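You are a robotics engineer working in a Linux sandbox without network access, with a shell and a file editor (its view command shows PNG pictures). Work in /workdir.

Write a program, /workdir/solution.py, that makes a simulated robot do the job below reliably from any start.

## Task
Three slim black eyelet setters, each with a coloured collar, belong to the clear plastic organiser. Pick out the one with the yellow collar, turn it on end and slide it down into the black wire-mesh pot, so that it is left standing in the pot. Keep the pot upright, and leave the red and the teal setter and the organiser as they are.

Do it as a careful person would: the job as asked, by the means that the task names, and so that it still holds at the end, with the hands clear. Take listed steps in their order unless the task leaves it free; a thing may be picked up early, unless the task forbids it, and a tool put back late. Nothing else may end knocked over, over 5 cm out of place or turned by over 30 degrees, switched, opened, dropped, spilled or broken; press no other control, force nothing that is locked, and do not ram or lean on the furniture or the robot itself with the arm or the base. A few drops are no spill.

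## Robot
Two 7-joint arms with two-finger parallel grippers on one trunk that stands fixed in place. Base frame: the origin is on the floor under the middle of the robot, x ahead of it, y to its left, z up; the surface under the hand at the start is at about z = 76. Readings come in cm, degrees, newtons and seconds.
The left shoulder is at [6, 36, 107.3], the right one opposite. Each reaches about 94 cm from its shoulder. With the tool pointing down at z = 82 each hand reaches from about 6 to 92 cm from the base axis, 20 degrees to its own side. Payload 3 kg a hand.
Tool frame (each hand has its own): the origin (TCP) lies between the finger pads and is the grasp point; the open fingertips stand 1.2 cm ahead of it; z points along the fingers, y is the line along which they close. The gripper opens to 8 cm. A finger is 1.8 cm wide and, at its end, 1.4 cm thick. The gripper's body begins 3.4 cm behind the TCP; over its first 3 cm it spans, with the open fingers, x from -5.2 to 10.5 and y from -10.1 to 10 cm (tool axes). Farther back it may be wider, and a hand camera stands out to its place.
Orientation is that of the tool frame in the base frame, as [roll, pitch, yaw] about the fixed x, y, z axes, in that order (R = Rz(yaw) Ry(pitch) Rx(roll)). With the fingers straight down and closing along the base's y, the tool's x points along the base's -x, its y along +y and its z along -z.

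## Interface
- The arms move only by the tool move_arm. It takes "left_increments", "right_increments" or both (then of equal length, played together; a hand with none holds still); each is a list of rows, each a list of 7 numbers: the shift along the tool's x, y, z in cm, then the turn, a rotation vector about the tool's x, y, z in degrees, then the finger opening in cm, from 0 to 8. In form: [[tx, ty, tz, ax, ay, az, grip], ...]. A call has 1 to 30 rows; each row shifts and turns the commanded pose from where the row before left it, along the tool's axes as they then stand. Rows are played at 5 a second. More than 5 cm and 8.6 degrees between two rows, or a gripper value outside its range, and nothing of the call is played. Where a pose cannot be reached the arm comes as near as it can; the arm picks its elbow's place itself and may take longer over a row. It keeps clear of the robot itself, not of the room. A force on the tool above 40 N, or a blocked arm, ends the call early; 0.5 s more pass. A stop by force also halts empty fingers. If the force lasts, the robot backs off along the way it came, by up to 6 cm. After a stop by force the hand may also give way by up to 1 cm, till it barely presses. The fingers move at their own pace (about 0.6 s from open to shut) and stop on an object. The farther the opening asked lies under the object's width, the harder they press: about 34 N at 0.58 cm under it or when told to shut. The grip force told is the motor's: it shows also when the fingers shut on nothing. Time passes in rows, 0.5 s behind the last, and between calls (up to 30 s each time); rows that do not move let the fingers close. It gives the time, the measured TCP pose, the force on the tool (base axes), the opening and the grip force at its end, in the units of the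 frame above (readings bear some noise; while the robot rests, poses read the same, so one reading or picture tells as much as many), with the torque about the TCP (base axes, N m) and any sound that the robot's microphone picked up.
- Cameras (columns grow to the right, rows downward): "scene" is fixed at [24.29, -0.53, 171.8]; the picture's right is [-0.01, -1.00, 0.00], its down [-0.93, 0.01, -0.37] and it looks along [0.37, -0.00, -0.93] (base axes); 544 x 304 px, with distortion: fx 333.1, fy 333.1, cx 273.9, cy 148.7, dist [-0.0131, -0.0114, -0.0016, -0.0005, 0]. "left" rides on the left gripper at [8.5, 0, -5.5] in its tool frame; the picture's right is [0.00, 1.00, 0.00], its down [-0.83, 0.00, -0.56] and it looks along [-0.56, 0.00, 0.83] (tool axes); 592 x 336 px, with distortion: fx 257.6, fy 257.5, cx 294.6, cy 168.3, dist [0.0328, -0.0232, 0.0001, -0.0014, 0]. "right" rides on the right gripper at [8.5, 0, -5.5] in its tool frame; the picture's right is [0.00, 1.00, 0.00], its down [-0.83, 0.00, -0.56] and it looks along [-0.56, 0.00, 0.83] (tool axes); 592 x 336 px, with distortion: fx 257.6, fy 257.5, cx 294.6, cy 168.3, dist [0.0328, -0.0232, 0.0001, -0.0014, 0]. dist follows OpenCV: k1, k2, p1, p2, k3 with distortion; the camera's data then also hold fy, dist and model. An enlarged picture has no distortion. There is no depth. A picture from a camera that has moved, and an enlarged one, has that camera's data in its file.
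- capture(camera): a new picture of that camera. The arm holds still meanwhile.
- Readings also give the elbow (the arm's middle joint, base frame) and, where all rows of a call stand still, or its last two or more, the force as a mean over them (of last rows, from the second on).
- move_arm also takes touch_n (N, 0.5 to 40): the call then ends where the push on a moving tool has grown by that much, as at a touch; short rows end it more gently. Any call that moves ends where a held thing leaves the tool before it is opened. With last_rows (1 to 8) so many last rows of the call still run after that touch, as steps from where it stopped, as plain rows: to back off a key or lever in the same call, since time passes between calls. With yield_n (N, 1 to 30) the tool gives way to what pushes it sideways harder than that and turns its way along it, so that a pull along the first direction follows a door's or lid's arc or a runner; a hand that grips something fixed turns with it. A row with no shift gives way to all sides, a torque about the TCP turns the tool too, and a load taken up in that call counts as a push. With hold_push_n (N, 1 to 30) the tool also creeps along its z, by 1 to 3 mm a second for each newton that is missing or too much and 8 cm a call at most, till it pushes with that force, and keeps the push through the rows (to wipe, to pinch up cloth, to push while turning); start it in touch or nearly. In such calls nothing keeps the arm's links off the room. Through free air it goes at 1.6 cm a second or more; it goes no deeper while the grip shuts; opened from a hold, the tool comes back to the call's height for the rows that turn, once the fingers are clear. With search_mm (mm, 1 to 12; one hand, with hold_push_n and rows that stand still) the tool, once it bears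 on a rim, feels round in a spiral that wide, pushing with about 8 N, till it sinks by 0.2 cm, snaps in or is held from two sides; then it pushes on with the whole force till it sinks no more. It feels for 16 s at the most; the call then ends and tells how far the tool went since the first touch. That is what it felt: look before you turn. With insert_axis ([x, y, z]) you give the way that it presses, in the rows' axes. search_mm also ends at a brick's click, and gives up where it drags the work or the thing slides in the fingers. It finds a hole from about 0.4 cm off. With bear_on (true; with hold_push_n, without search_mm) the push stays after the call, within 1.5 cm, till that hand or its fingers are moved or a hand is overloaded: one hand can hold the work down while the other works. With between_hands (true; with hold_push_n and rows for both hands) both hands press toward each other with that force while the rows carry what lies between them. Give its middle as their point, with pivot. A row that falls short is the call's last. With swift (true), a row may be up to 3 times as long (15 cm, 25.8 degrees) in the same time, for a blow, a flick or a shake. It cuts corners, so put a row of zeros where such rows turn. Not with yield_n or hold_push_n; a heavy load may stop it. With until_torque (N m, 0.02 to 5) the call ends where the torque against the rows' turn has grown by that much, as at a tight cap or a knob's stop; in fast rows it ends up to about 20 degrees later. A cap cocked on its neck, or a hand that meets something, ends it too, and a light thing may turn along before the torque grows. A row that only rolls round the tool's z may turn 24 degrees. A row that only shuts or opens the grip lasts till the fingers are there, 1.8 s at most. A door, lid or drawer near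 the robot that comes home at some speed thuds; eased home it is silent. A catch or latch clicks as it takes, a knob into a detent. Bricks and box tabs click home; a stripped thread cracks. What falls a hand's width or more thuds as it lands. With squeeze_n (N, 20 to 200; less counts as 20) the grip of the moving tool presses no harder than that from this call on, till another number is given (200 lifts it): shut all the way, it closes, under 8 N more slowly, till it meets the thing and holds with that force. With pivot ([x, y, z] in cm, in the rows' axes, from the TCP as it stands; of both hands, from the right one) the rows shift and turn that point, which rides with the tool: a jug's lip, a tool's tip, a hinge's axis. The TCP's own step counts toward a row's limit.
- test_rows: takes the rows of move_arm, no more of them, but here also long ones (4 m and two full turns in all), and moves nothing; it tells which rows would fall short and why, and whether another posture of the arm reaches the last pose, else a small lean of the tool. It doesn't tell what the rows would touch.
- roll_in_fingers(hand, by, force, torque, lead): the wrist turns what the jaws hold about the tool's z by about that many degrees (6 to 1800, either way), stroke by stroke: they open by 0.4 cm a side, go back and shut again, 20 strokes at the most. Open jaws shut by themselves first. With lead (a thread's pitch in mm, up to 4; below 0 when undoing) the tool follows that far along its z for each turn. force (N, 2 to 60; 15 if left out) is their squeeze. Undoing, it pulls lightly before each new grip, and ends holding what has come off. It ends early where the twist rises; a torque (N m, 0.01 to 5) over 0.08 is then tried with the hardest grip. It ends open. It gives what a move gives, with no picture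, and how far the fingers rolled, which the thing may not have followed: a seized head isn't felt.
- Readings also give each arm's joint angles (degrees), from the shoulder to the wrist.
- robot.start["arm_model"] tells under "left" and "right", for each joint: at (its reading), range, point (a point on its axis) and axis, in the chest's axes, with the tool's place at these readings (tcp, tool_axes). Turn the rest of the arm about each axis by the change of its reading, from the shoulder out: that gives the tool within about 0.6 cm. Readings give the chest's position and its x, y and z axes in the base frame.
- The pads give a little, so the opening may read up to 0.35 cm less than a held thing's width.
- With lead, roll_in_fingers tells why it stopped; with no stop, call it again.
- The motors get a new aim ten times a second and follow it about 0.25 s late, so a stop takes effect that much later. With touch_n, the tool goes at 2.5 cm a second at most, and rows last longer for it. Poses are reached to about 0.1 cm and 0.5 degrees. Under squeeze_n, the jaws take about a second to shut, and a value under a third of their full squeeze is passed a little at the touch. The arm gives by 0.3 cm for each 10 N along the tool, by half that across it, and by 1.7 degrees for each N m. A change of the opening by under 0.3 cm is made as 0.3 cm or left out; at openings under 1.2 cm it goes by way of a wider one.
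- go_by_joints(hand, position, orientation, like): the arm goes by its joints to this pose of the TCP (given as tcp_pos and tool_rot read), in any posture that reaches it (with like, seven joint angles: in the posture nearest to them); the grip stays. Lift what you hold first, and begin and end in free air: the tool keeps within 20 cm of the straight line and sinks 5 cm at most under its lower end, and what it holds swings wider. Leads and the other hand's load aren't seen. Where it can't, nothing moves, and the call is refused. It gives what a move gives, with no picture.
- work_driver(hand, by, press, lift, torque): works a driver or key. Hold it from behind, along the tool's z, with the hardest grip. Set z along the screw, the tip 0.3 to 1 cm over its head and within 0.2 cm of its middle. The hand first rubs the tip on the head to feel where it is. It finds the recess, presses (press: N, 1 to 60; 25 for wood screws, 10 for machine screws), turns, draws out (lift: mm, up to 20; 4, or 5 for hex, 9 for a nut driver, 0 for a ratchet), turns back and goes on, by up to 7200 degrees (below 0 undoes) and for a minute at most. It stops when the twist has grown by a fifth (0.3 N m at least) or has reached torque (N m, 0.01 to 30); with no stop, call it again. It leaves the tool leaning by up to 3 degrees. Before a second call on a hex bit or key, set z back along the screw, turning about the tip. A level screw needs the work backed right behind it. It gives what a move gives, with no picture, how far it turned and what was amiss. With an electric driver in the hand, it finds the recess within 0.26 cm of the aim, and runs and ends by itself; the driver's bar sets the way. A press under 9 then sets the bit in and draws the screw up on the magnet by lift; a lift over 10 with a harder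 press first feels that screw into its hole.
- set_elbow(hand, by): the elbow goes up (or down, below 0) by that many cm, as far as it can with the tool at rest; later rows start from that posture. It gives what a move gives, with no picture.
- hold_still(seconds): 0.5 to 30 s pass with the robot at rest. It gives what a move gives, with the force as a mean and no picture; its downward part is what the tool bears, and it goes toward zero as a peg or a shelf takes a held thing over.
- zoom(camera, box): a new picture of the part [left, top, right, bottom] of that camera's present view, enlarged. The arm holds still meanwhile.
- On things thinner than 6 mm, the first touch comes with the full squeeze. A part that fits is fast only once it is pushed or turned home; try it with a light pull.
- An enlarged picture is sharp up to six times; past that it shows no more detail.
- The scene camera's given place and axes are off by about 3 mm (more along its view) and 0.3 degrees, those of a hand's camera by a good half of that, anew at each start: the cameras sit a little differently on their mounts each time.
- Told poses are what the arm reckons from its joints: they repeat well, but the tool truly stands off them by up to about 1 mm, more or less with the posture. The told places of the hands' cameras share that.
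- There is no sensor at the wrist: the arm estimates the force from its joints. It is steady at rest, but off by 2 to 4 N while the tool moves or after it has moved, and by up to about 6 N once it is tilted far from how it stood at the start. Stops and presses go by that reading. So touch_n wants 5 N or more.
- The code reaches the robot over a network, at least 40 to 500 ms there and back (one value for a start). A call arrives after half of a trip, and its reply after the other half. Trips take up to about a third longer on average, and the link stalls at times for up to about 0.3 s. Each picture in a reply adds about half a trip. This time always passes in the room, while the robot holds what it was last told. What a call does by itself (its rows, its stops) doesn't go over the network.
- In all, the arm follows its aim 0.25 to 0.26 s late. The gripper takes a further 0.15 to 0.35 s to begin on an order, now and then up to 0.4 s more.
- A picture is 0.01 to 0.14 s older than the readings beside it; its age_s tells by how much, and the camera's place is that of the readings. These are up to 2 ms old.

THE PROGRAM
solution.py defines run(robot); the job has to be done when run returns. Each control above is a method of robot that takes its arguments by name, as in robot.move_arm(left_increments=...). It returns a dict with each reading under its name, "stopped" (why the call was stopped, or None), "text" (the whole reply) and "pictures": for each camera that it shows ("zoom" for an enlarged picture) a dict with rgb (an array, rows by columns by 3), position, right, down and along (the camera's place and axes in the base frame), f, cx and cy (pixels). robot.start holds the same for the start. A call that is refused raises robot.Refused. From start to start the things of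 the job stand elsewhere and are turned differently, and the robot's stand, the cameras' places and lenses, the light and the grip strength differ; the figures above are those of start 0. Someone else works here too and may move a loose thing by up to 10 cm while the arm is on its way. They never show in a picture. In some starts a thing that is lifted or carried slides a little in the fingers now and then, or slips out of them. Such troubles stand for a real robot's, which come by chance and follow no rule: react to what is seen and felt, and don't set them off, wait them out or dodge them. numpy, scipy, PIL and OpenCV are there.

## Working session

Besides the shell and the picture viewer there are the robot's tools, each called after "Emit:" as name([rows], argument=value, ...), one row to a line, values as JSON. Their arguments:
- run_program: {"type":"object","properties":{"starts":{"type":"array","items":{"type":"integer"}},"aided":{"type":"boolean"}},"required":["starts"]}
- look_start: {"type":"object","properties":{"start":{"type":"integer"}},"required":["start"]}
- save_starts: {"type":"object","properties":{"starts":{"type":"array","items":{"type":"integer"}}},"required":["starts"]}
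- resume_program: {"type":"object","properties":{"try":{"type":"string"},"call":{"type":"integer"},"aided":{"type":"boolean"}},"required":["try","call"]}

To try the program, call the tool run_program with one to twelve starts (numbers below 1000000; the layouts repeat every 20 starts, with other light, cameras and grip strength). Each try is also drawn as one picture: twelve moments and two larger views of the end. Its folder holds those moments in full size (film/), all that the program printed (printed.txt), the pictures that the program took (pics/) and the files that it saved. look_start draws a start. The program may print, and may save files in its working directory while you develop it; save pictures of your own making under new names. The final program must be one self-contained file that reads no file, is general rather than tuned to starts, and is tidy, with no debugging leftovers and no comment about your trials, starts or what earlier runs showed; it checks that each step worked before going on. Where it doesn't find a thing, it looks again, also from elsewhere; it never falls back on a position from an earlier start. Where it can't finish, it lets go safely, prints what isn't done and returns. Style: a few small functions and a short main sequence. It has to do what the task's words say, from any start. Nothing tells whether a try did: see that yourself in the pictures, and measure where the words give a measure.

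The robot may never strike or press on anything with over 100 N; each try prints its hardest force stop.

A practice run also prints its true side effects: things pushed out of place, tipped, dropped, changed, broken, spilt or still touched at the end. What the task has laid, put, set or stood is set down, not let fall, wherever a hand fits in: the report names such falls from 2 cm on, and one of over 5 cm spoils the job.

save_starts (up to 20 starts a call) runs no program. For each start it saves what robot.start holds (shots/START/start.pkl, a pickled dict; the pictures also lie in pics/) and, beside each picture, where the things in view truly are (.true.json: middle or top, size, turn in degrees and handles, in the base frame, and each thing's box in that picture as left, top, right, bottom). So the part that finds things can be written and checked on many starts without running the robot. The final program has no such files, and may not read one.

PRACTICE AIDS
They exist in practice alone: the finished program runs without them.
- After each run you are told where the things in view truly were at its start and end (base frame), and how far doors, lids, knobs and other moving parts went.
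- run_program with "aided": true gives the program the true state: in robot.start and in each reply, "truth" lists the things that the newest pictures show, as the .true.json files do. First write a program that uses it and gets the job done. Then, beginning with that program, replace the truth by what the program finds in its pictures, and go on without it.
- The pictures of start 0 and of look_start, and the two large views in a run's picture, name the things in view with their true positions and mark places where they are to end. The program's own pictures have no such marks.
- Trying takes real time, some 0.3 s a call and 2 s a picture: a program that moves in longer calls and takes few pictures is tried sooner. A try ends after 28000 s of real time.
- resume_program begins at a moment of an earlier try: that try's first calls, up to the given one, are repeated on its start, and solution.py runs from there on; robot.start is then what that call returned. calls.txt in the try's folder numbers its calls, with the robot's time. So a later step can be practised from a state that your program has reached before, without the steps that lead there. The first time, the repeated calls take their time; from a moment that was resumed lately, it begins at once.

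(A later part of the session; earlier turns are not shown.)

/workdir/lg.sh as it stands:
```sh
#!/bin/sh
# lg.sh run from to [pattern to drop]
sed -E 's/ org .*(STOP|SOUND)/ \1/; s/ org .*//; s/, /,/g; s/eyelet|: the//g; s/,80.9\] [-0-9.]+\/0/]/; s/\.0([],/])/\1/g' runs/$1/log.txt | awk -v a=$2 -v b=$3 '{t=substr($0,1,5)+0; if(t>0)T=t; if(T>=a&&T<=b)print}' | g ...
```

View /workdir/runs/018_start17/film.png

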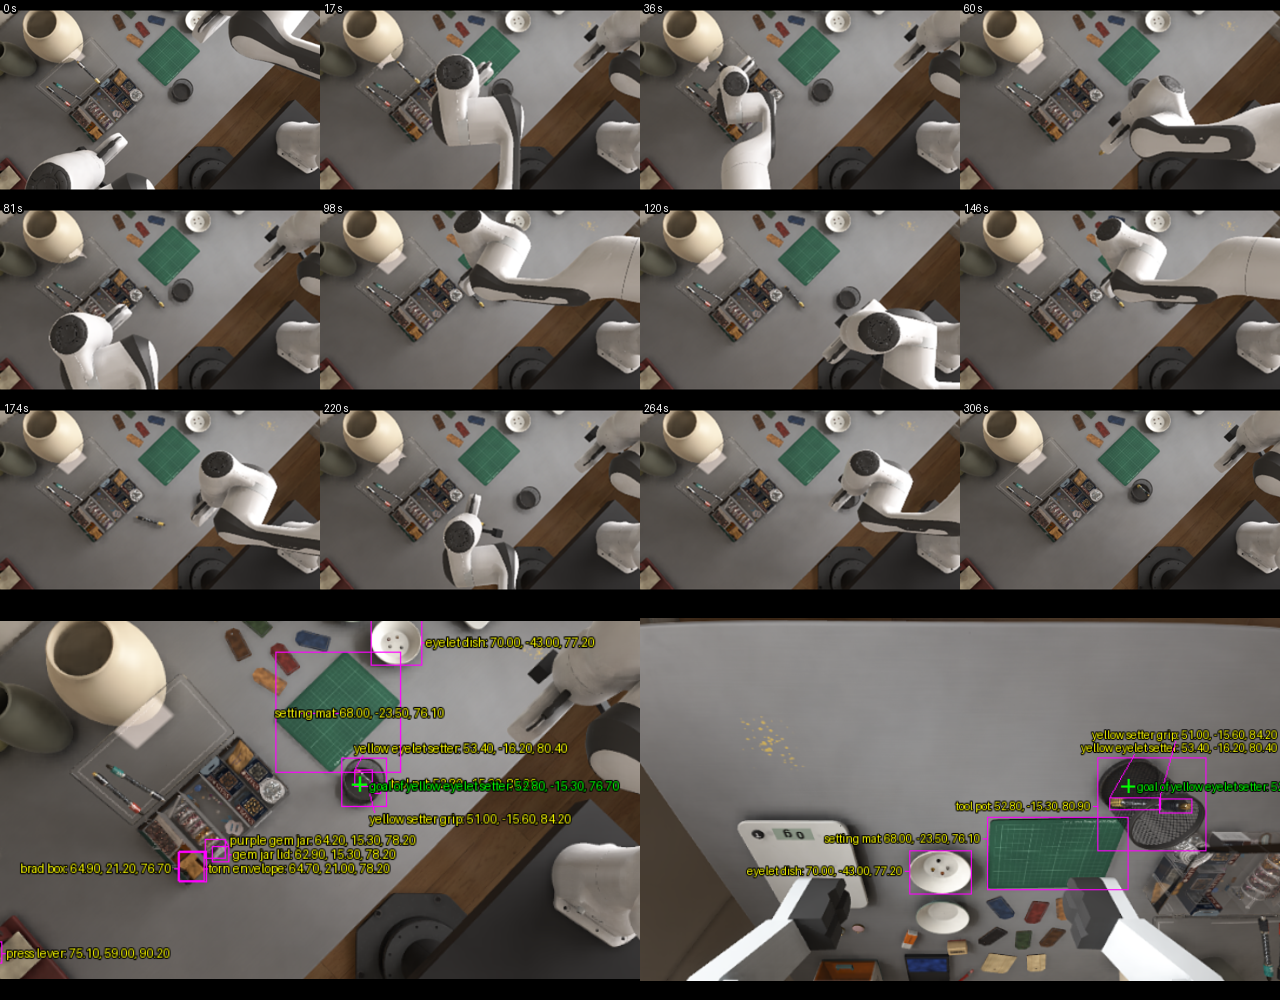

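Emit:
run_program(starts=[41,50,53,54,37,38,39,40,42,43,44,45], aided=true)

```text
start 41: the program ran to its end; ended at 285 s after 191 calls; force stops 0; side effects: none; picture: runs/019_start41/film.png
truly, at the start (base frame, cm): yellow eyelet setter middle [86.5, 1.2, 84.0], turned -90.0 degrees; tool pot middle [54.0, -27.4, 80.9], turned -34.0 degrees; gem jar lid middle [67.9, 10.3, 78.2], turned -90.0 degrees; purple gem jar middle [69.2, 10.3, 78.2], turned -90.0 degrees; setting mat middle [73.0, -28.5, 76.1], turned -88.0 degrees; topaz gem jar middle [71.2, 10.3, 78.2], turned -90.0 degrees; torn envelope middle [69.7, 16.0, 78.2], turned -90.0 degrees; amber gem jar middle [73.2, 10.3, 78.2], turned -90.0 degrees; green button middle [69.9, 18.2, 77.4], turned -70.0 degrees; letter charm middle [68.3, 6.6, 76.3], turned -90.0 degrees; maroon button middle [71.0, 18.2, 77.4], turned -70.0 degrees; brad box middle [69.9, 16.2, 76.7], turned -90.0 degrees; mauve gem jar middle [75.2, 10.3, 78.2], turned -90.0 degrees; ribbon slide middle [70.7, 4.8, 76.3], turned -90.0 degrees; bead organiser middle [75.1, 5.0, 78.7], turned -90.0 degrees; gold star snap box middle [70.7, -0.5, 77.3], turned -91.0 degrees
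truly, at the end (base frame, cm): yellow eyelet setter middle [55.8, -27.3, 81.0], turned 149.0 degrees; tool pot middle [54.0, -27.4, 80.9], turned -34.0 degrees; yellow setter grip middle [56.8, -27.3, 85.4], slid to -0.0 (shut 0.0, open 4.0)
truly, parts that move: yellow setter grip slides from 0 (shut) to 40 (open) mm: -0 at the start, -0 to 0.3 on the way, -0 at the end; organiser lid turns from 0 (shut) to 144 (open) degrees: 144.1 at the start, 144.1 to 144.4 on the way, 144.4 at the end; teal setter grip slides from 0 (shut) to 40 (open) mm: -0 at the start, -0 to -0 on the way, -0 at the end; red setter grip slides from 0 (shut) to 40 (open) mm: -0 at the start, -0 to -0 on the way, -0 at the end
Looking afresh: the setter is no longer where it was
Done.

start 50: the program ran to its end; ended at 101 s after 63 calls; force stops 0; side effects: none; picture: runs/019_start50/film.png
truly, at the start (base frame, cm): yellow eyelet setter middle [86.5, 6.2, 84.0], turned -90.0 degrees; tool pot middle [57.7, -12.5, 80.9], turned 96.0 degrees; torn envelope middle [69.7, 21.0, 78.2], turned -90.0 degrees; gem jar lid middle [67.9, 15.3, 78.2], turned -90.0 degrees; green button middle [69.9, 23.2, 77.4], turned -70.0 degrees; maroon button middle [71.0, 23.1, 77.4], turned -70.0 degrees; purple gem jar middle [69.2, 15.3, 78.2], turned -90.0 degrees; brad box middle [70.0, 21.2, 76.7], turned -90.0 degrees; eyelet dish middle [75.0, -43.0, 77.2], turned -90.0 degrees; topaz gem jar middle [71.2, 15.3, 78.2], turned -90.0 degrees; setting mat middle [73.0, -23.5, 76.1], turned -89.0 degrees; amber gem jar middle [73.2, 15.3, 78.2], turned -90.0 degrees; mauve gem jar middle [75.2, 15.3, 78.2], turned -90.0 degrees; letter charm middle [68.3, 11.6, 76.3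], turned -90.0 degrees; seed bead bag middle [78.4, 21.2, 78.8], turned -90.0 degrees; red eyelet setter middle [87.4, 20.8, 84.2], turned -90.0 degrees
truly, at the end (base frame, cm): yellow eyelet setter middle [59.4, -12.3, 81.0], turned 179.0 degrees; tool pot middle [57.8, -12.5, 80.9], turned 96.0 degrees; yellow setter grip middle [60.5, -12.2, 85.3], slid to -0.0 (shut 0.0, open 4.0); torn envelope middle [69.7, 21.0, 78.2], turned -90.0 degrees
truly, parts that move: yellow setter grip slides from 0 (shut) to 40 (open) mm: -0 at the start, -0 to 0.2 on the way, -0 at the end; organiser lid turns from 0 (shut) to 144 (open) degrees: 144.1 at the start, 144.1 to 144.6 on the way, 144.6 at the end; teal setter grip slides from 0 (shut) to 40 (open) mm: -0 at the start, -0 to -0 on the way, -0 at the end; red setter grip slides from 0 (shut) to 40 (open) mm: -0 at the start, -0 to -0 on the way, -0 at the end
Done.

start 53: the program ran to its end; ended at 105 s after 63 calls; force stops 0; side effects: none; picture: runs/019_start53/film.png
truly, at the start (base frame, cm): yellow eyelet setter middle [86.5, 6.2, 84.0], turned -90.0 degrees; tool pot middle [50.9, -13.3, 80.9], turned 151.0 degrees; torn envelope middle [69.7, 21.0, 78.2], turned -90.0 degrees; gem jar lid middle [67.9, 15.3, 78.2], turned -90.0 degrees; purple gem jar middle [69.2, 15.3, 78.2], turned -90.0 degrees; green button middle [69.9, 23.2, 77.4], turned -70.0 degrees; maroon button middle [71.0, 23.2, 77.4], turned -70.0 degrees; topaz gem jar middle [71.2, 15.3, 78.2], turned -90.0 degrees; black button middle [72.1, 23.2, 77.3], turned -70.0 degrees; brad box middle [69.9, 21.2, 76.7], turned -90.0 degrees; amber gem jar middle [73.2, 15.3, 78.2], turned -90.0 degrees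; mauve gem jar middle [75.2, 15.3, 78.2], turned -90.0 degrees; teal setter grip middle [85.5, 16.5, 83.3], slid to -0.0 (shut 0.0, open 4.0); red eyelet setter middle [87.4, 20.9, 84.2], turned -90.0 degrees; seed bead bag middle [78.4, 21.2, 78.8], turned -90.0 degrees; rose gem jar middle [77.2, 15.3, 78.2], turned -90.0 degrees
truly, at the end (base frame, cm): yellow eyelet setter middle [52.6, -13.3, 81.0], turned 180.0 degrees; tool pot middle [50.9, -13.3, 80.9], turned 151.0 degrees; yellow setter grip middle [53.7, -13.1, 85.3], slid to -0.0 (shut 0.0, open 4.0); torn envelope middle [69.7, 21.0, 78.2], turned -90.0 degrees
truly, parts that move: teal setter grip slides from 0 (shut) to 40 (open) mm: -0 at the start, -0 to -0 on the way, -0 at the end; yellow setter grip slides from 0 (shut) to 40 (open) mm: -0 at the start, -0 to 0.3 on the way, -0 at the end; organiser lid turns from 0 (shut) to 144 (open) degrees: 144.1 at the start, 144.1 to 144.2 on the way, 144.2 at the end; red setter grip slides from 0 (shut) to 40 (open) mm: -0 at the start, -0 to -0 on the way, -0 at the end
Done.

start 54: the program ran to its end; ended at 88 s after 63 calls; force stops 0; side effects: none; picture: runs/019_start54/film.png
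truly, at the start (base frame, cm): yellow eyelet setter middle [86.5, 1.2, 84.0], turned -90.0 degrees; tool pot middle [48.7, -20.6, 80.9], turned 165.0 degrees; gem jar lid middle [67.9, 10.3, 78.2], turned -90.0 degrees; purple gem jar middle [69.2, 10.3, 78.2], turned -90.0 degrees; torn envelope middle [69.7, 16.0, 78.2], turned -90.0 degrees; topaz gem jar middle [71.2, 10.3, 78.2], turned -90.0 degrees; maroon button middle [71.0, 18.1, 77.4], turned -70.0 degrees; brad box middle [69.9, 16.2, 76.7], turned -90.0 degrees; amber gem jar middle [73.2, 10.3, 78.2], turned -90.0 degrees; ribbon slide middle [70.7, 4.8, 76.3], turned -90.0 degrees; mauve gem jar middle [75.2, 10.3, 78.2], turned -90.0 degrees; gold star snap box middle [70.7, -0.5, 77.3], turned -91.0 degrees; setting mat middle [73.0, -28.5, 76.1], turned -89.0 degrees; bead organiser middle [75.1, 5.0, 78.7], turned -90.0 degrees; rose gem jar middle [77.2, 10.3, 78.2], turned -90.0 degrees; eyelet pot lid middle [69.9, -6.1, 78.8], turned -90.0 degrees
truly, at the end (base frame, cm): yellow eyelet setter middle [50.5, -20.6, 81.0], turned 180.0 degrees; tool pot middle [48.7, -20.6, 80.9], turned 165.0 degrees; yellow setter grip middle [51.5, -20.6, 85.4], slid to -0.0 (shut 0.0, open 4.0)
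truly, parts that move: yellow setter grip slides from 0 (shut) to 40 (open) mm: -0 at the start, -0 to 0.2 on the way, -0 at the end; organiser lid turns from 0 (shut) to 144 (open) degrees: 144.1 at the start, 144.1 to 144.6 on the way, 144.6 at the end; teal setter grip slides from 0 (shut) to 40 (open) mm: -0 at the start, -0 to -0 on the way, -0 at the end; red setter grip slides from 0 (shut) to 40 (open) mm: -0 at the start, -0 to -0 on the way, -0 at the end
Done.

start 37: the program ran to its end; ended at 104 s after 63 calls; force stops 0; side effects: none; picture: runs/019_start37/film.png
truly, at the start (base frame, cm): yellow eyelet setter middle [81.5, 6.2, 84.0], turned -90.0 degrees; tool pot middle [52.7, -15.5, 80.9], turned -29.0 degrees; gem jar lid middle [62.9, 15.3, 78.2], turned -90.0 degrees; purple gem jar middle [64.2, 15.3, 78.2], turned -90.0 degrees; topaz gem jar middle [66.2, 15.3, 78.2], turned -90.0 degrees; torn envelope middle [64.7, 21.0, 78.2], turned -90.0 degrees; letter charm middle [63.3, 11.6, 76.3], turned -90.0 degrees; amber gem jar middle [68.2, 15.3, 78.2], turned -90.0 degrees; green button middle [64.9, 23.2, 77.4], turned -70.0 degrees; brad box middle [64.9, 21.2, 76.7], turned -90.0 degrees; ribbon slide middle [65.7, 9.8, 76.3], turned -90.0 degrees; maroon button middle [66.0, 23.2, 77.4], turned -70.0 degrees; gold star snap box middle [65.7, 4.5, 77.3], turned -91.0 degrees; mauve gem jar middle [70.2, 15.3, 78.2], turned -90.0 degrees; bead organiser middle [70.1, 10.0, 78.7], turned -90.0 degrees; eyelet pot lid middle [64.9, -1.1, 78.8], turned -90.0 degrees
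truly, at the end (base frame, cm): yellow eyelet setter middle [54.7, -15.5, 81.0], turned 178.0 degrees; tool pot middle [52.7, -15.5, 80.9], turned -29.0 degrees; yellow setter grip middle [55.7, -15.5, 85.4], slid to -0.0 (shut 0.0, open 4.0); torn envelope middle [64.7, 21.0, 78.2], turned -90.0 degrees; eyelet dish middle [70.0, -43.0, 77.2], turned -90.0 degrees; brad box middle [64.9, 21.2, 76.7], turned -90.0 degrees; press lever middle [75.1, 59.0, 90.2], turned to -48.0 degrees (shut -48.0, open 1.0); gem jar lid middle [62.9, 15.3, 78.2], turned -90.0 degrees; setting mat middle [68.0, -23.5, 76.1], turned -88.0 degrees; purple gem jar middle [64.2, 15.3, 78.2], turned -90.0 degrees
truly, parts that move: press lever turns from -48 (shut) to 1 (open) degrees: -48 at the start, -48 to -48 on the way, -48 at the end; yellow setter grip slides from 0 (shut) to 40 (open) mm: -0 at the start, -0 to 0.2 on the way, -0 at the end; organiser lid turns from 0 (shut) to 144 (open) degrees: 144.1 at the start, 144.1 to 144.3 on the way, 144.3 at the end; teal setter grip slides from 0 (shut) to 40 (open) mm: -0 at the start, -0 to -0 on the way, -0 at the end; red setter grip slides from 0 (shut) to 40 (open) mm: -0 at the start, -0 to -0 on the way, -0 at the end
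Done.

start 38: the program ran to its end; ended at 100 s after 64 calls; force stops 0; side effects: none; picture: runs/019_start38/film.png
truly, at the start (base frame, cm): yellow eyelet setter middle [81.5, 6.2, 84.0], turned -90.0 degrees; tool pot middle [38.3, -3.9, 80.9], turned -169.0 degrees; gem jar lid middle [62.9, 15.3, 78.2], turned -90.0 degrees; torn envelope middle [64.7, 21.0, 78.2], turned -90.0 degrees; purple gem jar middle [64.2, 15.3, 78.2], turned -90.0 degrees; green button middle [64.9, 23.2, 77.4], turned -70.0 degrees; topaz gem jar middle [66.2, 15.3, 78.2], turned -90.0 degrees; maroon button middle [66.0, 23.2, 77.4], turned -70.0 degrees; setting mat middle [68.0, -23.5, 76.1], turned -88.0 degrees; brad box middle [64.9, 21.2, 76.7], turned -90.0 degrees; amber gem jar middle [68.2, 15.3, 78.2], turned -90.0 degrees; letter charm middle [63.3, 11.6, 76.3], turned -90.0 degrees; mauve gem jar middle [70.2, 15.3, 78.2], turned -90.0 degrees; ribbon slide middle [65.7, 9.8, 76.3], turned -90.0 degrees; rose gem jar middle [72.2, 15.3, 78.2], turned -90.0 degrees; eyelet dish middle [70.0, -43.0, 77.2], turned -90.0 degrees
truly, at the end (base frame, cm): yellow eyelet setter middle [40.2, -4.1, 81.0], turned 177.0 degrees; tool pot middle [38.3, -3.9, 80.9], turned -169.0 degrees; yellow setter grip middle [41.2, -4.1, 85.4], slid to -0.0 (shut 0.0, open 4.0); torn envelope middle [64.7, 21.0, 78.2], turned -90.0 degrees; eyelet dish middle [70.0, -43.0, 77.2], turned -90.0 degrees; brad box middle [64.9, 21.2, 76.7], turned -90.0 degrees; gem jar lid middle [62.9, 15.3, 78.2], turned -90.0 degrees; setting mat middle [68.0, -23.5, 76.1], turned -88.0 degrees; purple gem jar middle [64.2, 15.3, 78.2], turned -90.0 degrees
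truly, parts that move: press lever turns from -48 (shut) to 1 (open) degrees: -48 at the start, -48 to -48 on the way, -48 at the end; teal setter grip slides from 0 (shut) to 40 (open) mm: -0 at the start, -0 to -0 on the way, -0 at the end; yellow setter grip slides from 0 (shut) to 40 (open) mm: -0 at the start, -0 to -0 on the way, -0 at the end; organiser lid turns from 0 (shut) to 144 (open) degrees: 144.1 at the start, 144.1 to 144.2 on the way, 144.2 at the end; red setter grip slides from 0 (shut) to 40 (open) mm: -0 at the start, -0 to -0 on the way, -0 at the end
Done.

start 39: the program ran to its end; ended at 103 s after 63 calls; force stops 0; side effects: none; picture: runs/019_start39/film.png
truly, at the start (base frame, cm): yellow eyelet setter middle [76.5, 6.2, 84.0], turned -90.0 degrees; tool pot middle [44.3, -21.0, 80.9], turned -104.0 degrees; red setter grip middle [81.0, 20.9, 86.8], slid to -0.0 (shut 0.0, open 4.0); teal eyelet setter middle [79.3, 17.3, 85.8], turned 99.0 degrees; red eyelet setter middle [77.4, 20.8, 84.2], turned -90.0 degrees; teal setter grip middle [75.5, 16.5, 83.3], slid to -0.0 (shut 0.0, open 4.0); organiser lid middle [80.1, 9.9, 85.4], turned to 144.1 degrees (shut 0.0, open 144.0); yellow setter grip middle [80.2, 6.2, 86.5], slid to -0.0 (shut 0.0, open 4.0); seed bead bag middle [68.4, 21.2, 78.8], turned -90.0 degrees; mauve gem jar middle [65.2, 15.3, 78.2], turned -90.0 degrees; rose gem jar middle [67.2, 15.3, 78.2], turned -90.0 degrees; amber gem jar middle [63.2, 15.3, 78.2], turned -90.0 degrees; navy gem jar middle [69.2, 15.2, 78.2], turned -90.0 degrees; topaz gem jar middle [61.2, 15.3, 78.2], turned -90.0 degrees; torn envelope middle [59.7, 21.0, 78.2], turned -90.0 degrees; purple gem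 jar middle [59.2, 15.3, 78.2], turned -90.0 degrees
truly, at the end (base frame, cm): yellow eyelet setter middle [46.0, -21.2, 81.0], turned 180.0 degrees; tool pot middle [44.3, -21.0, 80.9], turned -104.0 degrees; yellow setter grip middle [47.1, -21.3, 85.3], slid to -0.0 (shut 0.0, open 4.0); eyelet dish middle [65.0, -43.0, 77.2], turned -90.0 degrees; torn envelope middle [59.7, 21.0, 78.2], turned -90.0 degrees; brad box middle [59.9, 21.2, 76.7], turned -90.0 degrees; setting mat middle [63.0, -23.5, 76.1], turned -89.0 degrees; gem jar lid middle [57.9, 15.3, 78.2], turned -90.0 degrees; purple gem jar middle [59.2, 15.3, 78.2], turned -90.0 degrees; topaz gem jar middle [61.2, 15.3, 78.2], turned -90.0 degrees; amber gem jar middle [63.2, 15.3, 78.2], turned -90.0 degrees; seed bead bag middle [68.4, 21.2, 78.8], turned -90.0 degrees; leaf charm packet middle [67.5, 21.1, 76.8], turned -90.0 degrees; letter charm middle [58.3, 11.6, 76.3], turned -90.0 degrees
truly, parts that move: red setter grip slides from 0 (shut) to 40 (open) mm: -0 at the start, -0 to -0 on the way, -0 at the end; teal setter grip slides from 0 (shut) to 40 (open) mm: -0 at the start, -0 to -0 on the way, -0 at the end; organiser lid turns from 0 (shut) to 144 (open) degrees: 144.1 at the start, 144.1 to 144.2 on the way, 144.2 at the end; yellow setter grip slides from 0 (shut) to 40 (open) mm: -0 at the start, -0 to 0.2 on the way, -0 at the end; press lever turns from -48 (shut) to 1 (open) degrees: -48 at the start, -48 to -48 on the way, -48 at the end
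Done.

start 40: the program ran to its end; ended at 105 s after 64 calls; force stops 0; side effects: none; picture: runs/019_start40/film.png
truly, at the start (base frame, cm): yellow eyelet setter middle [81.5, 6.2, 84.0], turned -90.0 degrees; tool pot middle [51.1, -4.7, 80.9], turned -84.0 degrees; torn envelope middle [64.7, 21.0, 78.2], turned -90.0 degrees; setting mat middle [68.0, -23.5, 76.1], turned -88.0 degrees; brad box middle [64.9, 21.2, 76.7], turned -90.0 degrees; gem jar lid middle [62.9, 15.3, 78.2], turned -90.0 degrees; purple gem jar middle [64.2, 15.3, 78.2], turned -90.0 degrees; topaz gem jar middle [66.2, 15.3, 78.2], turned -90.0 degrees; red eyelet setter middle [82.4, 20.9, 84.2], turned -90.0 degrees; amber gem jar middle [68.2, 15.3, 78.2], turned -90.0 degrees; seed bead bag middle [73.4, 21.2, 78.8], turned -90.0 degrees; eyelet dish middle [70.0, -43.0, 77.2], turned -90.0 degrees; red setter grip middle [86.0, 20.9, 86.8], slid to -0.0 (shut 0.0, open 4.0); teal setter grip middle [80.5, 16.5, 83.3], slid to -0.0 (shut 0.0, open 4.0); mauve gem jar middle [70.2, 15.3, 78.2], turned -90.0 degrees; press lever middle [75.1, 59.0, 90.2], turned to -48.0 degrees (shut -48.0, open 1.0)
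truly, at the end (base frame, cm): yellow eyelet setter middle [52.8, -4.5, 81.0], turned 178.0 degrees; tool pot middle [51.1, -4.7, 80.9], turned -84.0 degrees; black eyelet middle [68.4, -43.4, 77.0], turned -90.0 degrees; eyelet dish middle [70.0, -43.0, 77.2], turned -90.0 degrees; torn envelope middle [64.7, 21.0, 78.2], turned -90.0 degrees; nickel eyelet middle [70.3, -41.8, 77.0], turned -90.0 degrees; maroon button middle [66.0, 23.2, 77.4], turned -70.0 degrees; brad box middle [64.9, 21.2, 76.7], turned -90.0 degrees; copper eyelet middle [71.7, -42.8, 77.0], turned -90.0 degrees; yellow setter grip middle [54.0, -4.4, 85.3], slid to -0.0 (shut 0.0, open 4.0); gem jar lid middle [62.9, 15.3, 78.2], turned -90.0 degrees; setting mat middle [68.0, -23.5, 76.1], turned -88.0 degrees; purple gem jar middle [64.2, 15.3, 78.2], turned -90.0 degrees
truly, parts that move: red setter grip slides from 0 (shut) to 40 (open) mm: -0 at the start, -0 to -0 on the way, -0 at the end; teal setter grip slides from 0 (shut) to 40 (open) mm: -0 at the start, -0 to -0 on the way, -0 at the end; press lever turns from -48 (shut) to 1 (open) degrees: -48 at the start, -48 to -48 on the way, -48 at the end; yellow setter grip slides from 0 (shut) to 40 (open) mm: -0 at the start, -0 to 0.1 on the way, -0 at the end; organiser lid turns from 0 (shut) to 144 (open) degrees: 144.1 at the start, 144.1 to 144.3 on the way, 144.3 at the end
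Done.

start 42: the program ran to its end; ended at 104 s after 64 calls; force stops 0; side effects: none; picture: runs/019_start42/film.png
truly, at the start (base frame, cm): yellow eyelet setter middle [81.5, 6.2, 84.0], turned -90.0 degrees; tool pot middle [42.5, -3.0, 80.9], turned 17.0 degrees; torn envelope middle [64.7, 21.0, 78.2], turned -90.0 degrees; gem jar lid middle [62.9, 15.3, 78.2], turned -90.0 degrees; green button middle [64.9, 23.2, 77.4], turned -70.0 degrees; maroon button middle [66.0, 23.1, 77.4], turned -70.0 degrees; purple gem jar middle [64.2, 15.3, 78.2], turned -90.0 degrees; topaz gem jar middle [66.2, 15.3, 78.2], turned -90.0 degrees; brad box middle [65.0, 21.2, 76.7], turned -90.0 degrees; amber gem jar middle [68.2, 15.3, 78.2], turned -90.0 degrees; mauve gem jar middle [70.2, 15.3, 78.2], turned -90.0 degrees; red eyelet setter middle [82.4, 20.8, 84.2], turned -90.0 degrees; teal setter grip middle [80.5, 16.5, 83.3], slid to -0.0 (shut 0.0, open 4.0); seed bead bag middle [73.4, 21.2, 78.8], turned -90.0 degrees; teal eyelet setter middle [84.3, 17.3, 85.8], turned 99.0 degrees; red setter grip middle [86.0, 20.9, 86.8], slid to -0.0 (shut 0.0, open 4.0)
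truly, at the end (base frame, cm): yellow eyelet setter middle [44.3, -2.9, 81.0], turned 179.0 degrees; tool pot middle [42.5, -3.0, 80.9], turned 17.0 degrees; black eyelet middle [68.4, -43.4, 77.0], turned -90.0 degrees; torn envelope middle [64.7, 21.0, 78.2], turned -90.0 degrees; eyelet dish middle [70.0, -43.0, 77.2], turned -90.0 degrees; brad box middle [64.9, 21.2, 76.7], turned -90.0 degrees; yellow setter grip middle [45.3, -2.8, 85.4], slid to -0.0 (shut 0.0, open 4.0); setting mat middle [68.0, -23.5, 76.1], turned -89.0 degrees; purple gem jar middle [64.2, 15.3, 78.2], turned -90.0 degrees
truly, parts that move: teal setter grip slides from 0 (shut) to 40 (open) mm: -0 at the start, -0 to -0 on the way, -0 at the end; red setter grip slides from 0 (shut) to 40 (open) mm: -0 at the start, -0 to -0 on the way, -0 at the end; press lever turns from -48 (shut) to 1 (open) degrees: -48 at the start, -48 to -48 on the way, -48 at the end; yellow setter grip slides from 0 (shut) to 40 (open) mm: -0 at the start, -0 to 0.1 on the way, -0 at the end; organiser lid turns from 0 (shut) to 144 (open) degrees: 144.1 at the start, 144.1 to 144.2 on the way, 144.2 at the end
Done.

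start 43: the program ran to its end; ended at 94 s after 63 calls; force stops 0; side effects: none; picture: runs/019_start43/film.png
truly, at the start (base frame, cm): yellow eyelet setter middle [81.5, 6.2, 84.0], turned -90.0 degrees; tool pot middle [46.5, -18.4, 80.9], turned 77.0 degrees; gem jar lid middle [62.9, 15.3, 78.2], turned -90.0 degrees; purple gem jar middle [64.2, 15.3, 78.2], turned -90.0 degrees; topaz gem jar middle [66.2, 15.3, 78.2], turned -90.0 degrees; letter charm middle [63.3, 11.6, 76.3], turned -90.0 degrees; torn envelope middle [64.7, 21.0, 78.2], turned -90.0 degrees; amber gem jar middle [68.2, 15.3, 78.2], turned -90.0 degrees; gold star snap box middle [65.7, 4.5, 77.3], turned -91.0 degrees; ribbon slide middle [65.7, 9.8, 76.3], turned -90.0 degrees; green button middle [64.9, 23.2, 77.4], turned -70.0 degrees; brad box middle [64.9, 21.2, 76.7], turned -90.0 degrees; eyelet pot lid middle [64.9, -1.1, 78.8], turned -90.0 degrees; maroon button middle [66.0, 23.2, 77.4], turned -70.0 degrees; bead organiser middle [70.1, 10.0, 78.7], turned -90.0 degrees; mauve gem jar middle [70.2, 15.3, 78.2], turned -90.0 degrees
truly, at the end (base frame, cm): yellow eyelet setter middle [48.3, -18.4, 81.0], turned 179.0 degrees; tool pot middle [46.5, -18.4, 80.9], turned 77.0 degrees; yellow setter grip middle [49.3, -18.2, 85.4], slid to -0.0 (shut 0.0, open 4.0); torn envelope middle [64.7, 21.0, 78.2], turned -90.0 degrees; eyelet dish middle [70.0, -43.0, 77.2], turned -90.0 degrees; brad box middle [64.9, 21.2, 76.7], turned -90.0 degrees; gem jar lid middle [62.9, 15.3, 78.2], turned -90.0 degrees; setting mat middle [68.0, -23.5, 76.1], turned -88.0 degrees; purple gem jar middle [64.2, 15.3, 78.2], turned -90.0 degrees
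truly, parts that move: press lever turns from -48 (shut) to 1 (open) degrees: -48 at the start, -48 to -48 on the way, -48 at the end; yellow setter grip slides from 0 (shut) to 40 (open) mm: -0 at the start, -0 to 0.2 on the way, -0 at the end; organiser lid turns from 0 (shut) to 144 (open) degrees: 144.1 at the start, 144.1 to 144.4 on the way, 144.4 at the end; teal setter grip slides from 0 (shut) to 40 (open) mm: -0 at the start, -0 to -0 on the way, -0 at the end; red setter grip slides from 0 (shut) to 40 (open) mm: -0 at the start, -0 to -0 on the way, -0 at the end
Done.

start 44: the program ran to its end; ended at 99 s after 63 calls; force stops 0; side effects: none; picture: runs/019_start44/film.png
truly, at the start (base frame, cm): yellow eyelet setter middle [76.5, 1.2, 84.0], turned -90.0 degrees; tool pot middle [42.3, -23.0, 80.9], turned 80.0 degrees; gem jar lid middle [57.9, 10.3, 78.2], turned -90.0 degrees; eyelet dish middle [65.0, -48.0, 77.2], turned -90.0 degrees; torn envelope middle [59.7, 16.0, 78.2], turned -90.0 degrees; purple gem jar middle [59.2, 10.3, 78.2], turned -90.0 degrees; setting mat middle [63.0, -28.5, 76.1], turned -89.0 degrees; topaz gem jar middle [61.2, 10.3, 78.2], turned -90.0 degrees; green button middle [59.9, 18.2, 77.4], turned -70.0 degrees; maroon button middle [61.0, 18.1, 77.4], turned -70.0 degrees; brad box middle [59.9, 16.2, 76.7], turned -90.0 degrees; amber gem jar middle [63.2, 10.3, 78.2], turned -90.0 degrees; mauve gem jar middle [65.2, 10.3, 78.2], turned -90.0 degrees; letter charm middle [58.3, 6.6, 76.3], turned -90.0 degrees; teal setter grip middle [75.5, 11.5, 83.3], slid to -0.0 (shut 0.0, open 4.0); rose gem jar middle [67.2, 10.3, 78.2], turned -90.0 degrees
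truly, at the end (base frame, cm): yellow eyelet setter middle [44.2, -22.9, 81.0], turned -179.0 degrees; tool pot middle [42.3, -23.0, 80.9], turned 80.0 degrees; yellow setter grip middle [45.2, -22.9, 85.4], slid to -0.0 (shut 0.0, open 4.0); press lever middle [70.1, 54.0, 90.2], turned to -48.0 degrees (shut -48.0, open 1.0); eyelet dish middle [65.0, -48.0, 77.2], turned -90.0 degrees; setting mat middle [63.0, -28.5, 76.1], turned -89.0 degrees; torn envelope middle [59.7, 16.0, 78.2], turned -90.0 degrees; brad box middle [59.9, 16.2, 76.7], turned -90.0 degrees; embossing press middle [67.7, 54.0, 79.2], turned -90.0 degrees
truly, parts that move: teal setter grip slides from 0 (shut) to 40 (open) mm: -0 at the start, -0 to -0 on the way, -0 at the end; press lever turns from -48 (shut) to 1 (open) degrees: -48 at the start, -48 to -48 on the way, -48 at the end; yellow setter grip slides from 0 (shut) to 40 (open) mm: -0 at the start, -0 to -0 on the way, -0 at the end; organiser lid turns from 0 (shut) to 144 (open) degrees: 144.1 at the start, 144.1 to 144.4 on the way, 144.4 at the end; red setter grip slides from 0 (shut) to 40 (open) mm: -0 at the start, -0 to -0 on the way, -0 at the end
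Done.

start 45: the program ran to its end; ended at 113 s after 64 calls; force stops 0; side effects: none; picture: runs/019_start45/film.png
truly, at the start (base frame, cm): yellow eyelet setter middle [81.5, 11.2, 84.0], turned -90.0 degrees; tool pot middle [52.8, -1.1, 80.9], turned 13.0 degrees; gem jar lid middle [62.9, 20.3, 78.2], turned -90.0 degrees; torn envelope middle [64.7, 26.0, 78.2], turned -90.0 degrees; purple gem jar middle [64.2, 20.3, 78.2], turned -90.0 degrees; green button middle [64.9, 28.2, 77.4], turned -70.0 degrees; topaz gem jar middle [66.2, 20.3, 78.2], turned -90.0 degrees; maroon button middle [66.0, 28.1, 77.4], turned -70.0 degrees; brad box middle [65.0, 26.2, 76.7], turned -90.0 degrees; amber gem jar middle [68.2, 20.3, 78.2], turned -90.0 degrees; letter charm middle [63.3, 16.6, 76.3], turned -90.0 degrees; mauve gem jar middle [70.2, 20.3, 78.2], turned -90.0 degrees; ribbon slide middle [65.7, 14.8, 76.3], turned -90.0 degrees; rose gem jar middle [72.2, 20.3, 78.2], turned -90.0 degrees; teal setter grip middle [80.5, 21.5, 83.3], slid to -0.0 (shut 0.0, open 4.0); seed bead bag middle [73.4, 26.2, 78.8], turned -90.0 degrees
truly, at the end (base frame, cm): yellow eyelet setter middle [54.5, -0.8, 81.0], turned -178.0 degrees; tool pot middle [52.8, -1.1, 80.9], turned 13.0 degrees; torn envelope middle [64.7, 26.0, 78.2], turned -90.0 degrees; maroon button middle [66.0, 28.1, 77.4], turned -70.0 degrees; black eyelet middle [68.4, -38.4, 77.0], turned -90.0 degrees; brad box middle [64.9, 26.2, 76.7], turned -90.0 degrees; gem jar lid middle [62.9, 20.3, 78.2], turned -90.0 degrees; eyelet dish middle [70.0, -38.0, 77.2], turned -90.0 degrees; purple gem jar middle [64.2, 20.3, 78.2], turned -90.0 degrees; nickel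 eyelet middle [70.3, -36.8, 77.0], turned -90.0 degrees; brass eyelet middle [70.7, -39.5, 77.0], turned -90.0 degrees; topaz gem jar middle [66.2, 20.3, 78.2], turned -90.0 degrees; copper eyelet middle [71.7, -37.8, 77.0], turned -90.0 degrees; bead scale tare button middle [61.4, -66.5, 77.9], slid to -0.0 (shut 0.0, open 0.2); letter charm middle [63.3, 16.6, 76.3], turned -90.0 degrees; amber gem jar middle [68.2, 20.3, 78.2], turned -90.0 degrees
truly, parts that move: teal setter grip slides from 0 (shut) to 40 (open) mm: -0 at the start, -0 to -0 on the way, -0 at the end; yellow setter grip slides from 0 (shut) to 40 (open) mm: -0 at the start, -0 to 0.1 on the way, -0 at the end; organiser lid turns from 0 (shut) to 144 (open) degrees: 144.1 at the start, 144.1 to 144.2 on the way, 144.2 at the end; red setter grip slides from 0 (shut) to 40 (open) mm: -0 at the start, -0 to -0 on the way, -0 at the end; bead scale tare button slides from 0 (shut) to 2 (open) mm: -0 at the start, -0 to -0 on the way, -0 at the end
Done.
```

```bash
cd /workdir; ./lg.sh 019_start41 15 200 'look|pot\?' | head -90
```

```text
 15.3 r move [40,-40,106] err 0.06 0.3 w 7.99 yell[86.5,1.2,84] -90/57 tool[54,-27.4]
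 18.2 l move [57.2,14.1,106.2] err 0.25 0.0 w 7.99 yell[86.5,1.2,84] -90/57 tool[54,-27.4]
 20.7 l move [57.4,-2,106.2] err 0.04 0.0 w 7.99 yell[86.5,1.2,84] -90/57 tool[54,-27.4]
      setter?  mid [86.7,1.3,83.4] ax [0.85,0.02,0.53] score 0.65 ERR ax -0.16 lat 0.62
 25.5 l move [73.2,-5.7,95.5] err 0.05 0.3 w 7.99 yell[86.5,1.2,84] -90/57 tool[54,-27.4]
 27.1 l move [73,8.3,95.6] err 0.14 0.2 w 7.99 yell[86.5,1.2,84] -90/57 tool[54,-27.4]
 28.5 l move [78.1,8.4,98.8] err 0.04 0.3 w 7.99 yell[86.5,1.2,84] -90/57 tool[54,-27.4]
      close [0.7,0.73,0.51] mid [87,1.4,83.5] ax [0.85,0.02,0.52] score 0.65 ERR ax 0.22 lat 0.71
      clear 57
      grasp [5,0,0,1]
      NOREACH left left hand would fall short: row 3 (row 3 arm is stretched; short by 1.0 cm and 0.0 degrees; no clear posture reaches the last pose from here)
 32.5 l move [78.2,8.4,100] err 0.06 0.1 w 7.99 yell[86.5,1.2,84] -90/57 tool[54,-27.4]
 35.7 l move [39.9,39.8,106.2] err 0.30 0.4 w 7.99 yell[86.5,1.2,84] -90/57 tool[54,-27.4]
      NOREACH right right hand would fall short: row 5 (row 5 arm is stretched; short by 3.1 cm and 0.0 degrees; no clear posture reaches the last pose from here)
      grasp [7,0,-0.15,1]
      NOREACH left left hand would fall short: row 4 (row 4 arm is stretched; short by 1.7 cm and 0.0 degrees; no clear posture reaches the last pose from here)
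      NOREACH right right hand would fall short: row 3,4,5 (row 3 arm is stretched; short by 1.9 cm and 1.0 degrees; no clear posture reaches the last pose from here)
      grasp [5,0.3,0.15,1]
      NOREACH left left hand would fall short: row 3,4,5 (row 3 arm is stretched; short by 6.8 cm and 1.0 degrees; no clear posture reaches the last pose from here)
      NOREACH right right hand would fall short: row 3,4,5 (row 3 arm is stretched; short by 4.3 cm and 1.0 degrees; no clear posture reaches the last pose from here)
      grasp [5,0,0,-1]
      NOREACH left left hand would fall short: row 8 (row 8 arm is stretched; short by 0.8 cm and 0.0 degrees; no clear posture reaches the last pose from here)
      NOREACH right right hand would fall short: row 8 (row 8 arm is stretched; short by 3.1 cm and 0.0 degrees; no clear posture reaches the last pose from here)
      grasp [11.1,0,0,1]
      NOREACH left left hand would fall short: row 3,4,5 (row 3 arm is stretched; short by 2.1 cm and 1.0 degrees; no clear posture reaches the last pose from here)
      NOREACH right right hand would fall short: row 3,4,5 (row 3 arm is stretched; short by 3.4 cm and 1.0 degrees; no clear posture reaches the last pose from here)
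      grasp [5,0,0.3,1]
      NOREACH left left hand would fall short: row 3,4,5 (row 3 arm is stretched; short by 2.0 cm and 1.0 degrees; no clear posture reaches the last pose from here)
 40.8 r move [83.9,-1.4,95.3] err 0.31 0.2 w 2.4 yell[86.5,1.2,84] -90/57 tool[54,-27.4]
 42.5 r move [83.8,-1.2,91.1] err 0.15 0.2 w 2.4 yell[86.5,1.2,84] -90/57 tool[54,-27.4]
      inspect [0.55,0.5,0.31,0.76] mid [87.2,1.3,83.8] ax [0.81,0,0.58] score 0.61 ERR ax 0.44 lat 0.61
 46.2 r move [85.3,-0.2,88] err 0.12 0.4 w 2.4 yell[86.5,1.2,84] -90/57 tool[54,-27.4]
 49.7 r move [86.7,0.8,85.4] err 1.05 0.4 w 2.4 yell[86.5,1.2,84] -89/57 tool[54,-27.4] STOP stopped in row 15 (right hand) force on the tool changed by as much as was asked; 
 51.4 r fingers [86.7,0.7,85.4] w 0.89 yell[86.5,1.1,84] -91/57 tool[54,-27.4]
 52.6 r move [86.7,0.8,89.4] err 0.13 0.1 w 0.89 yell[86.5,1.2,88.1] -91/57 tool[54,-27.4]
 55.8 r move [49.8,2.8,95.1] err 0.27 0.2 w 0.89 yell[50.4,2.5,93.9] -16/69 tool[54,-27.4]
 57.6 r move [50,3,94.6] err 0.07 0.3 w 0.89 yell[50,2.1,93.6] 1/93 tool[54,-27.4]
 59.0 r move [50,3.1,79.7] err 0.13 0.3 w 0.89 yell[50,2.2,78.6] 1/92 tool[54,-27.4]
 61.6 r move [50,3.1,77.8] err 2.10 0.4 w 0.89 yell[50,2.2,76.7] 0/90 tool[54,-27.4] STOP stopped in row 10 (right hand) force on the tool changed by as much as was asked; the
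 62.8 r fingers [50,3.1,77.8] w 3.0 yell[49.9,2.2,76.7] 0/90 tool[54,-27.4]
 63.8 r move [50.1,3.5,81.8] err 0.04 0.0 w 3.0 yell[49.9,2.2,76.7] 0/90 tool[54,-27.4]
 66.3 r move [50.1,3.5,100] err 0.04 0.1 w 3.0 yell[49.9,2.2,76.7] 0/90 tool[54,-27.4]
 69.7 r move [38.3,-35.3,106.4] err 0.24 0.4 w 7.99 yell[49.9,2.2,76.7] 0/90 tool[54,-27.4]
 71.2 r move [38.4,-19.4,106.3] err 0.10 0.4 w 7.99 yell[49.9,2.2,76.7] 0/90 tool[54,-27.4]
 73.9 r move [51.2,-23.4,98.8] err 0.10 0.8 w 7.99 yell[49.9,2.2,76.7] 0/90 tool[54,-27.4]
 75.0 r move [51.2,-27.4,98.9] err 0.09 0.2 w 7.99 yell[49.9,2.2,76.7] 0/90 tool[54,-27.4]
 76.3 r move [51.1,-31.5,98.9] err 0.09 0.2 w 7.99 yell[49.9,2.2,76.7] 0/90 tool[54,-27.4]
      verify [] [] pot [54.3,-27.4] score 0.82 ERR 0.28
 77.4 r move [51.1,-31.4,100] err 0.06 0.1 w 7.99 yell[49.9,2.2,76.7] 0/90 tool[54,-27.4]
 78.7 r move [40,-40,106] err 0.05 0.4 w 7.99 yell[49.9,2.2,76.7] 0/90 tool[54,-27.4]
 80.9 l move [57.3,13.9,106.3] err 0.17 0.1 w 7.99 yell[49.9,2.2,76.7] 0/90 tool[54,-27.4]
 82.4 l move [57.4,-2,106.2] err 0.05 0.0 w 7.99 yell[49.9,2.2,76.7] 0/90 tool[54,-27.4]
      setter?  mid [73.1,16.6,78.9] ax [-0.63,-0.29,0.72] score 0.24 ERR ax -17.11 lat 21.40
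 86.0 l move [64.6,9.8,95.1] err 0.13 0.4 w 7.99 yell[49.9,2.2,76.7] 0/90 tool[54,-27.4]
 87.6 l move [64.4,23.8,95] err 0.13 0.3 w 7.99 yell[49.9,2.2,76.7] 0/90 tool[54,-27.4]
 88.9 l move [70.1,23.8,95.2] err 0.08 0.4 w 7.99 yell[49.9,2.2,76.7] 0/90 tool[54,-27.4]
      close [0.04,0.22,0.37] mid [72.7,18.3,80] ax [-0.43,0.23,0.87] score 0.21 ERR ax -3.14 lat 27.90
      setter?  mid [67.6,-0.1,80.6] ax [-0.63,0.03,0.78] score 0.22 ERR ax -8.08 lat 16.35
 95.6 l move [70.2,23.9,100] err 0.09 0.2 w 7.99 yell[49.9,2.2,76.7] 0/90 tool[54,-27.4]
 97.9 l move [60.5,-7.2,95.5] err 0.12 0.3 w 7.99 yell[49.9,2.2,76.7] 0/90 tool[54,-27.4]
 99.4 l move [60.4,6.9,95.7] err 0.09 0.3 w 7.99 yell[49.9,2.2,76.7] 0/90 tool[54,-27.4]
100.7 l move [66.2,6.8,97.2] err 0.08 0.1 w 7.99 yell[49.9,2.2,76.7] 0/90 tool[54,-27.4]
      close [0.01,0.18,0.34] mid [72.5,16.3,79.7] ax [-0.5,-0.31,0.81] score 0.18 ERR ax -13.18 lat 23.39
104.4 l move [66.3,6.8,100] err 0.12 0.1 w 7.99 yell[49.9,2.2,76.7] 0/90 tool[54,-27.4]
107.2 l move [39.9,39.9,106] err 0.12 0.2 w 7.99 yell[49.9,2.2,76.7] 0/90 tool[54,-27.4]
109.0 r move [35.4,-18,106.2] err 0.06 0.2 w 7.99 yell[49.9,2.2,76.7] 0/90 tool[54,-27.4]
111.4 r move [35.4,-2,106.2] err 0.09 0.1 w 7.99 yell[49.9,2.2,76.7] 0/90 tool[54,-27.4]
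      setter?  mid [50.2,2.2,76.7] ax [-0,1,0] score 0.65 ERR ax -0.02 lat 0.28
116.6 r move [40.2,-39.9,106] err 0.18 0.1 w 7.99 yell[49.9,2.2,76.7] 0/90 tool[54,-27.4]
119.6 l move [43.9,-5.5,95.1] err 0.21 0.3 w 7.99 yell[49.9,2.2,76.7] 0/90 tool[54,-27.4]
121.9 l move [44.3,8.4,95] err 0.19 0.2 w 7.99 yell[49.9,2.2,76.7] 0/90 tool[54,-27.4]
124.0 l move [49.9,8.6,95.1] err 0.18 0.5 w 7.99 yell[49.9,2.2,76.7] 0/90 tool[54,-27.4]
      close [0.73,0.82,0.79] mid [49.8,2.4,76.7] ax [-0.01,1,0] score 0.78 ERR ax 0.18 lat 0.08
      clear 96
      grasp [5,0,0,1]
130.6 l move [49.9,2.7,95] err 0.11 0.4 w 2.4 yell[49.9,2.2,76.7] 0/90 tool[54,-27.4]
131.8 l move [49.8,2.8,85.4] err 0.05 0.2 w 2.4 yell[49.9,2.2,76.7] 0/90 tool[54,-27.4]
      inspect [0.73,0.82,0.78,0.6] mid [49.8,2.4,76.7] ax [-0.01,1,0] score 0.69 ERR ax 0.19 lat 0.12
134.9 l move [49.8,2.7,81.4] err 0.07 0.1 w 2.4 yell[48.1,8.4,76.7] -12/90 tool[54,-27.4]
138.9 l move [49.7,2.7,77.3] err 0.10 0.4 w 2.4 yell[48.1,8.4,76.7] -12/90 tool[54,-27.4]
140.5 l fingers [49.8,2.7,77.3] w 0.0 yell[48.1,8.4,76.7] -12/90 tool[54,-27.4]
141.9 l fingers [49.8,2.7,77.3] w 2.4 yell[48.1,8.4,76.7] -12/90 tool[54,-27.4]
143.6 l move [49.8,2.8,85.4] err 0.05 0.4 w 2.4 yell[48.1,8.4,76.7] -12/90 tool[54,-27.4]
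145.2 l move [49.8,2.7,95] err 0.05 0.0 w 2.4 yell[48.1,8.4,76.7] -12/90 tool[54,-27.4]
      grasp [7,0,-0.15,1]
146.2 l move [48.6,4.7,95.1] err 0.09 0.2 w 2.4 yell[48.1,8.4,76.7] -12/90 tool[54,-27.4]
148.2 l move [48.5,4.7,85.2] err 0.06 0.5 w 2.4 yell[48.1,8.4,76.7] -12/90 tool[54,-27.4]
      inspect [0.73,0.82,0.79,0] mid [49.8,2.4,76.7] ax [-0.01,1,0] score 0.39 ERR ax -6.03 lat 1.69
      TROUBLE the setter is no longer where it was
151.9 l move [48.4,4.6,100.1] err 0.14 0.0 w 2.4 yell[48.1,8.4,76.7] -12/90 tool[54,-27.4]
```

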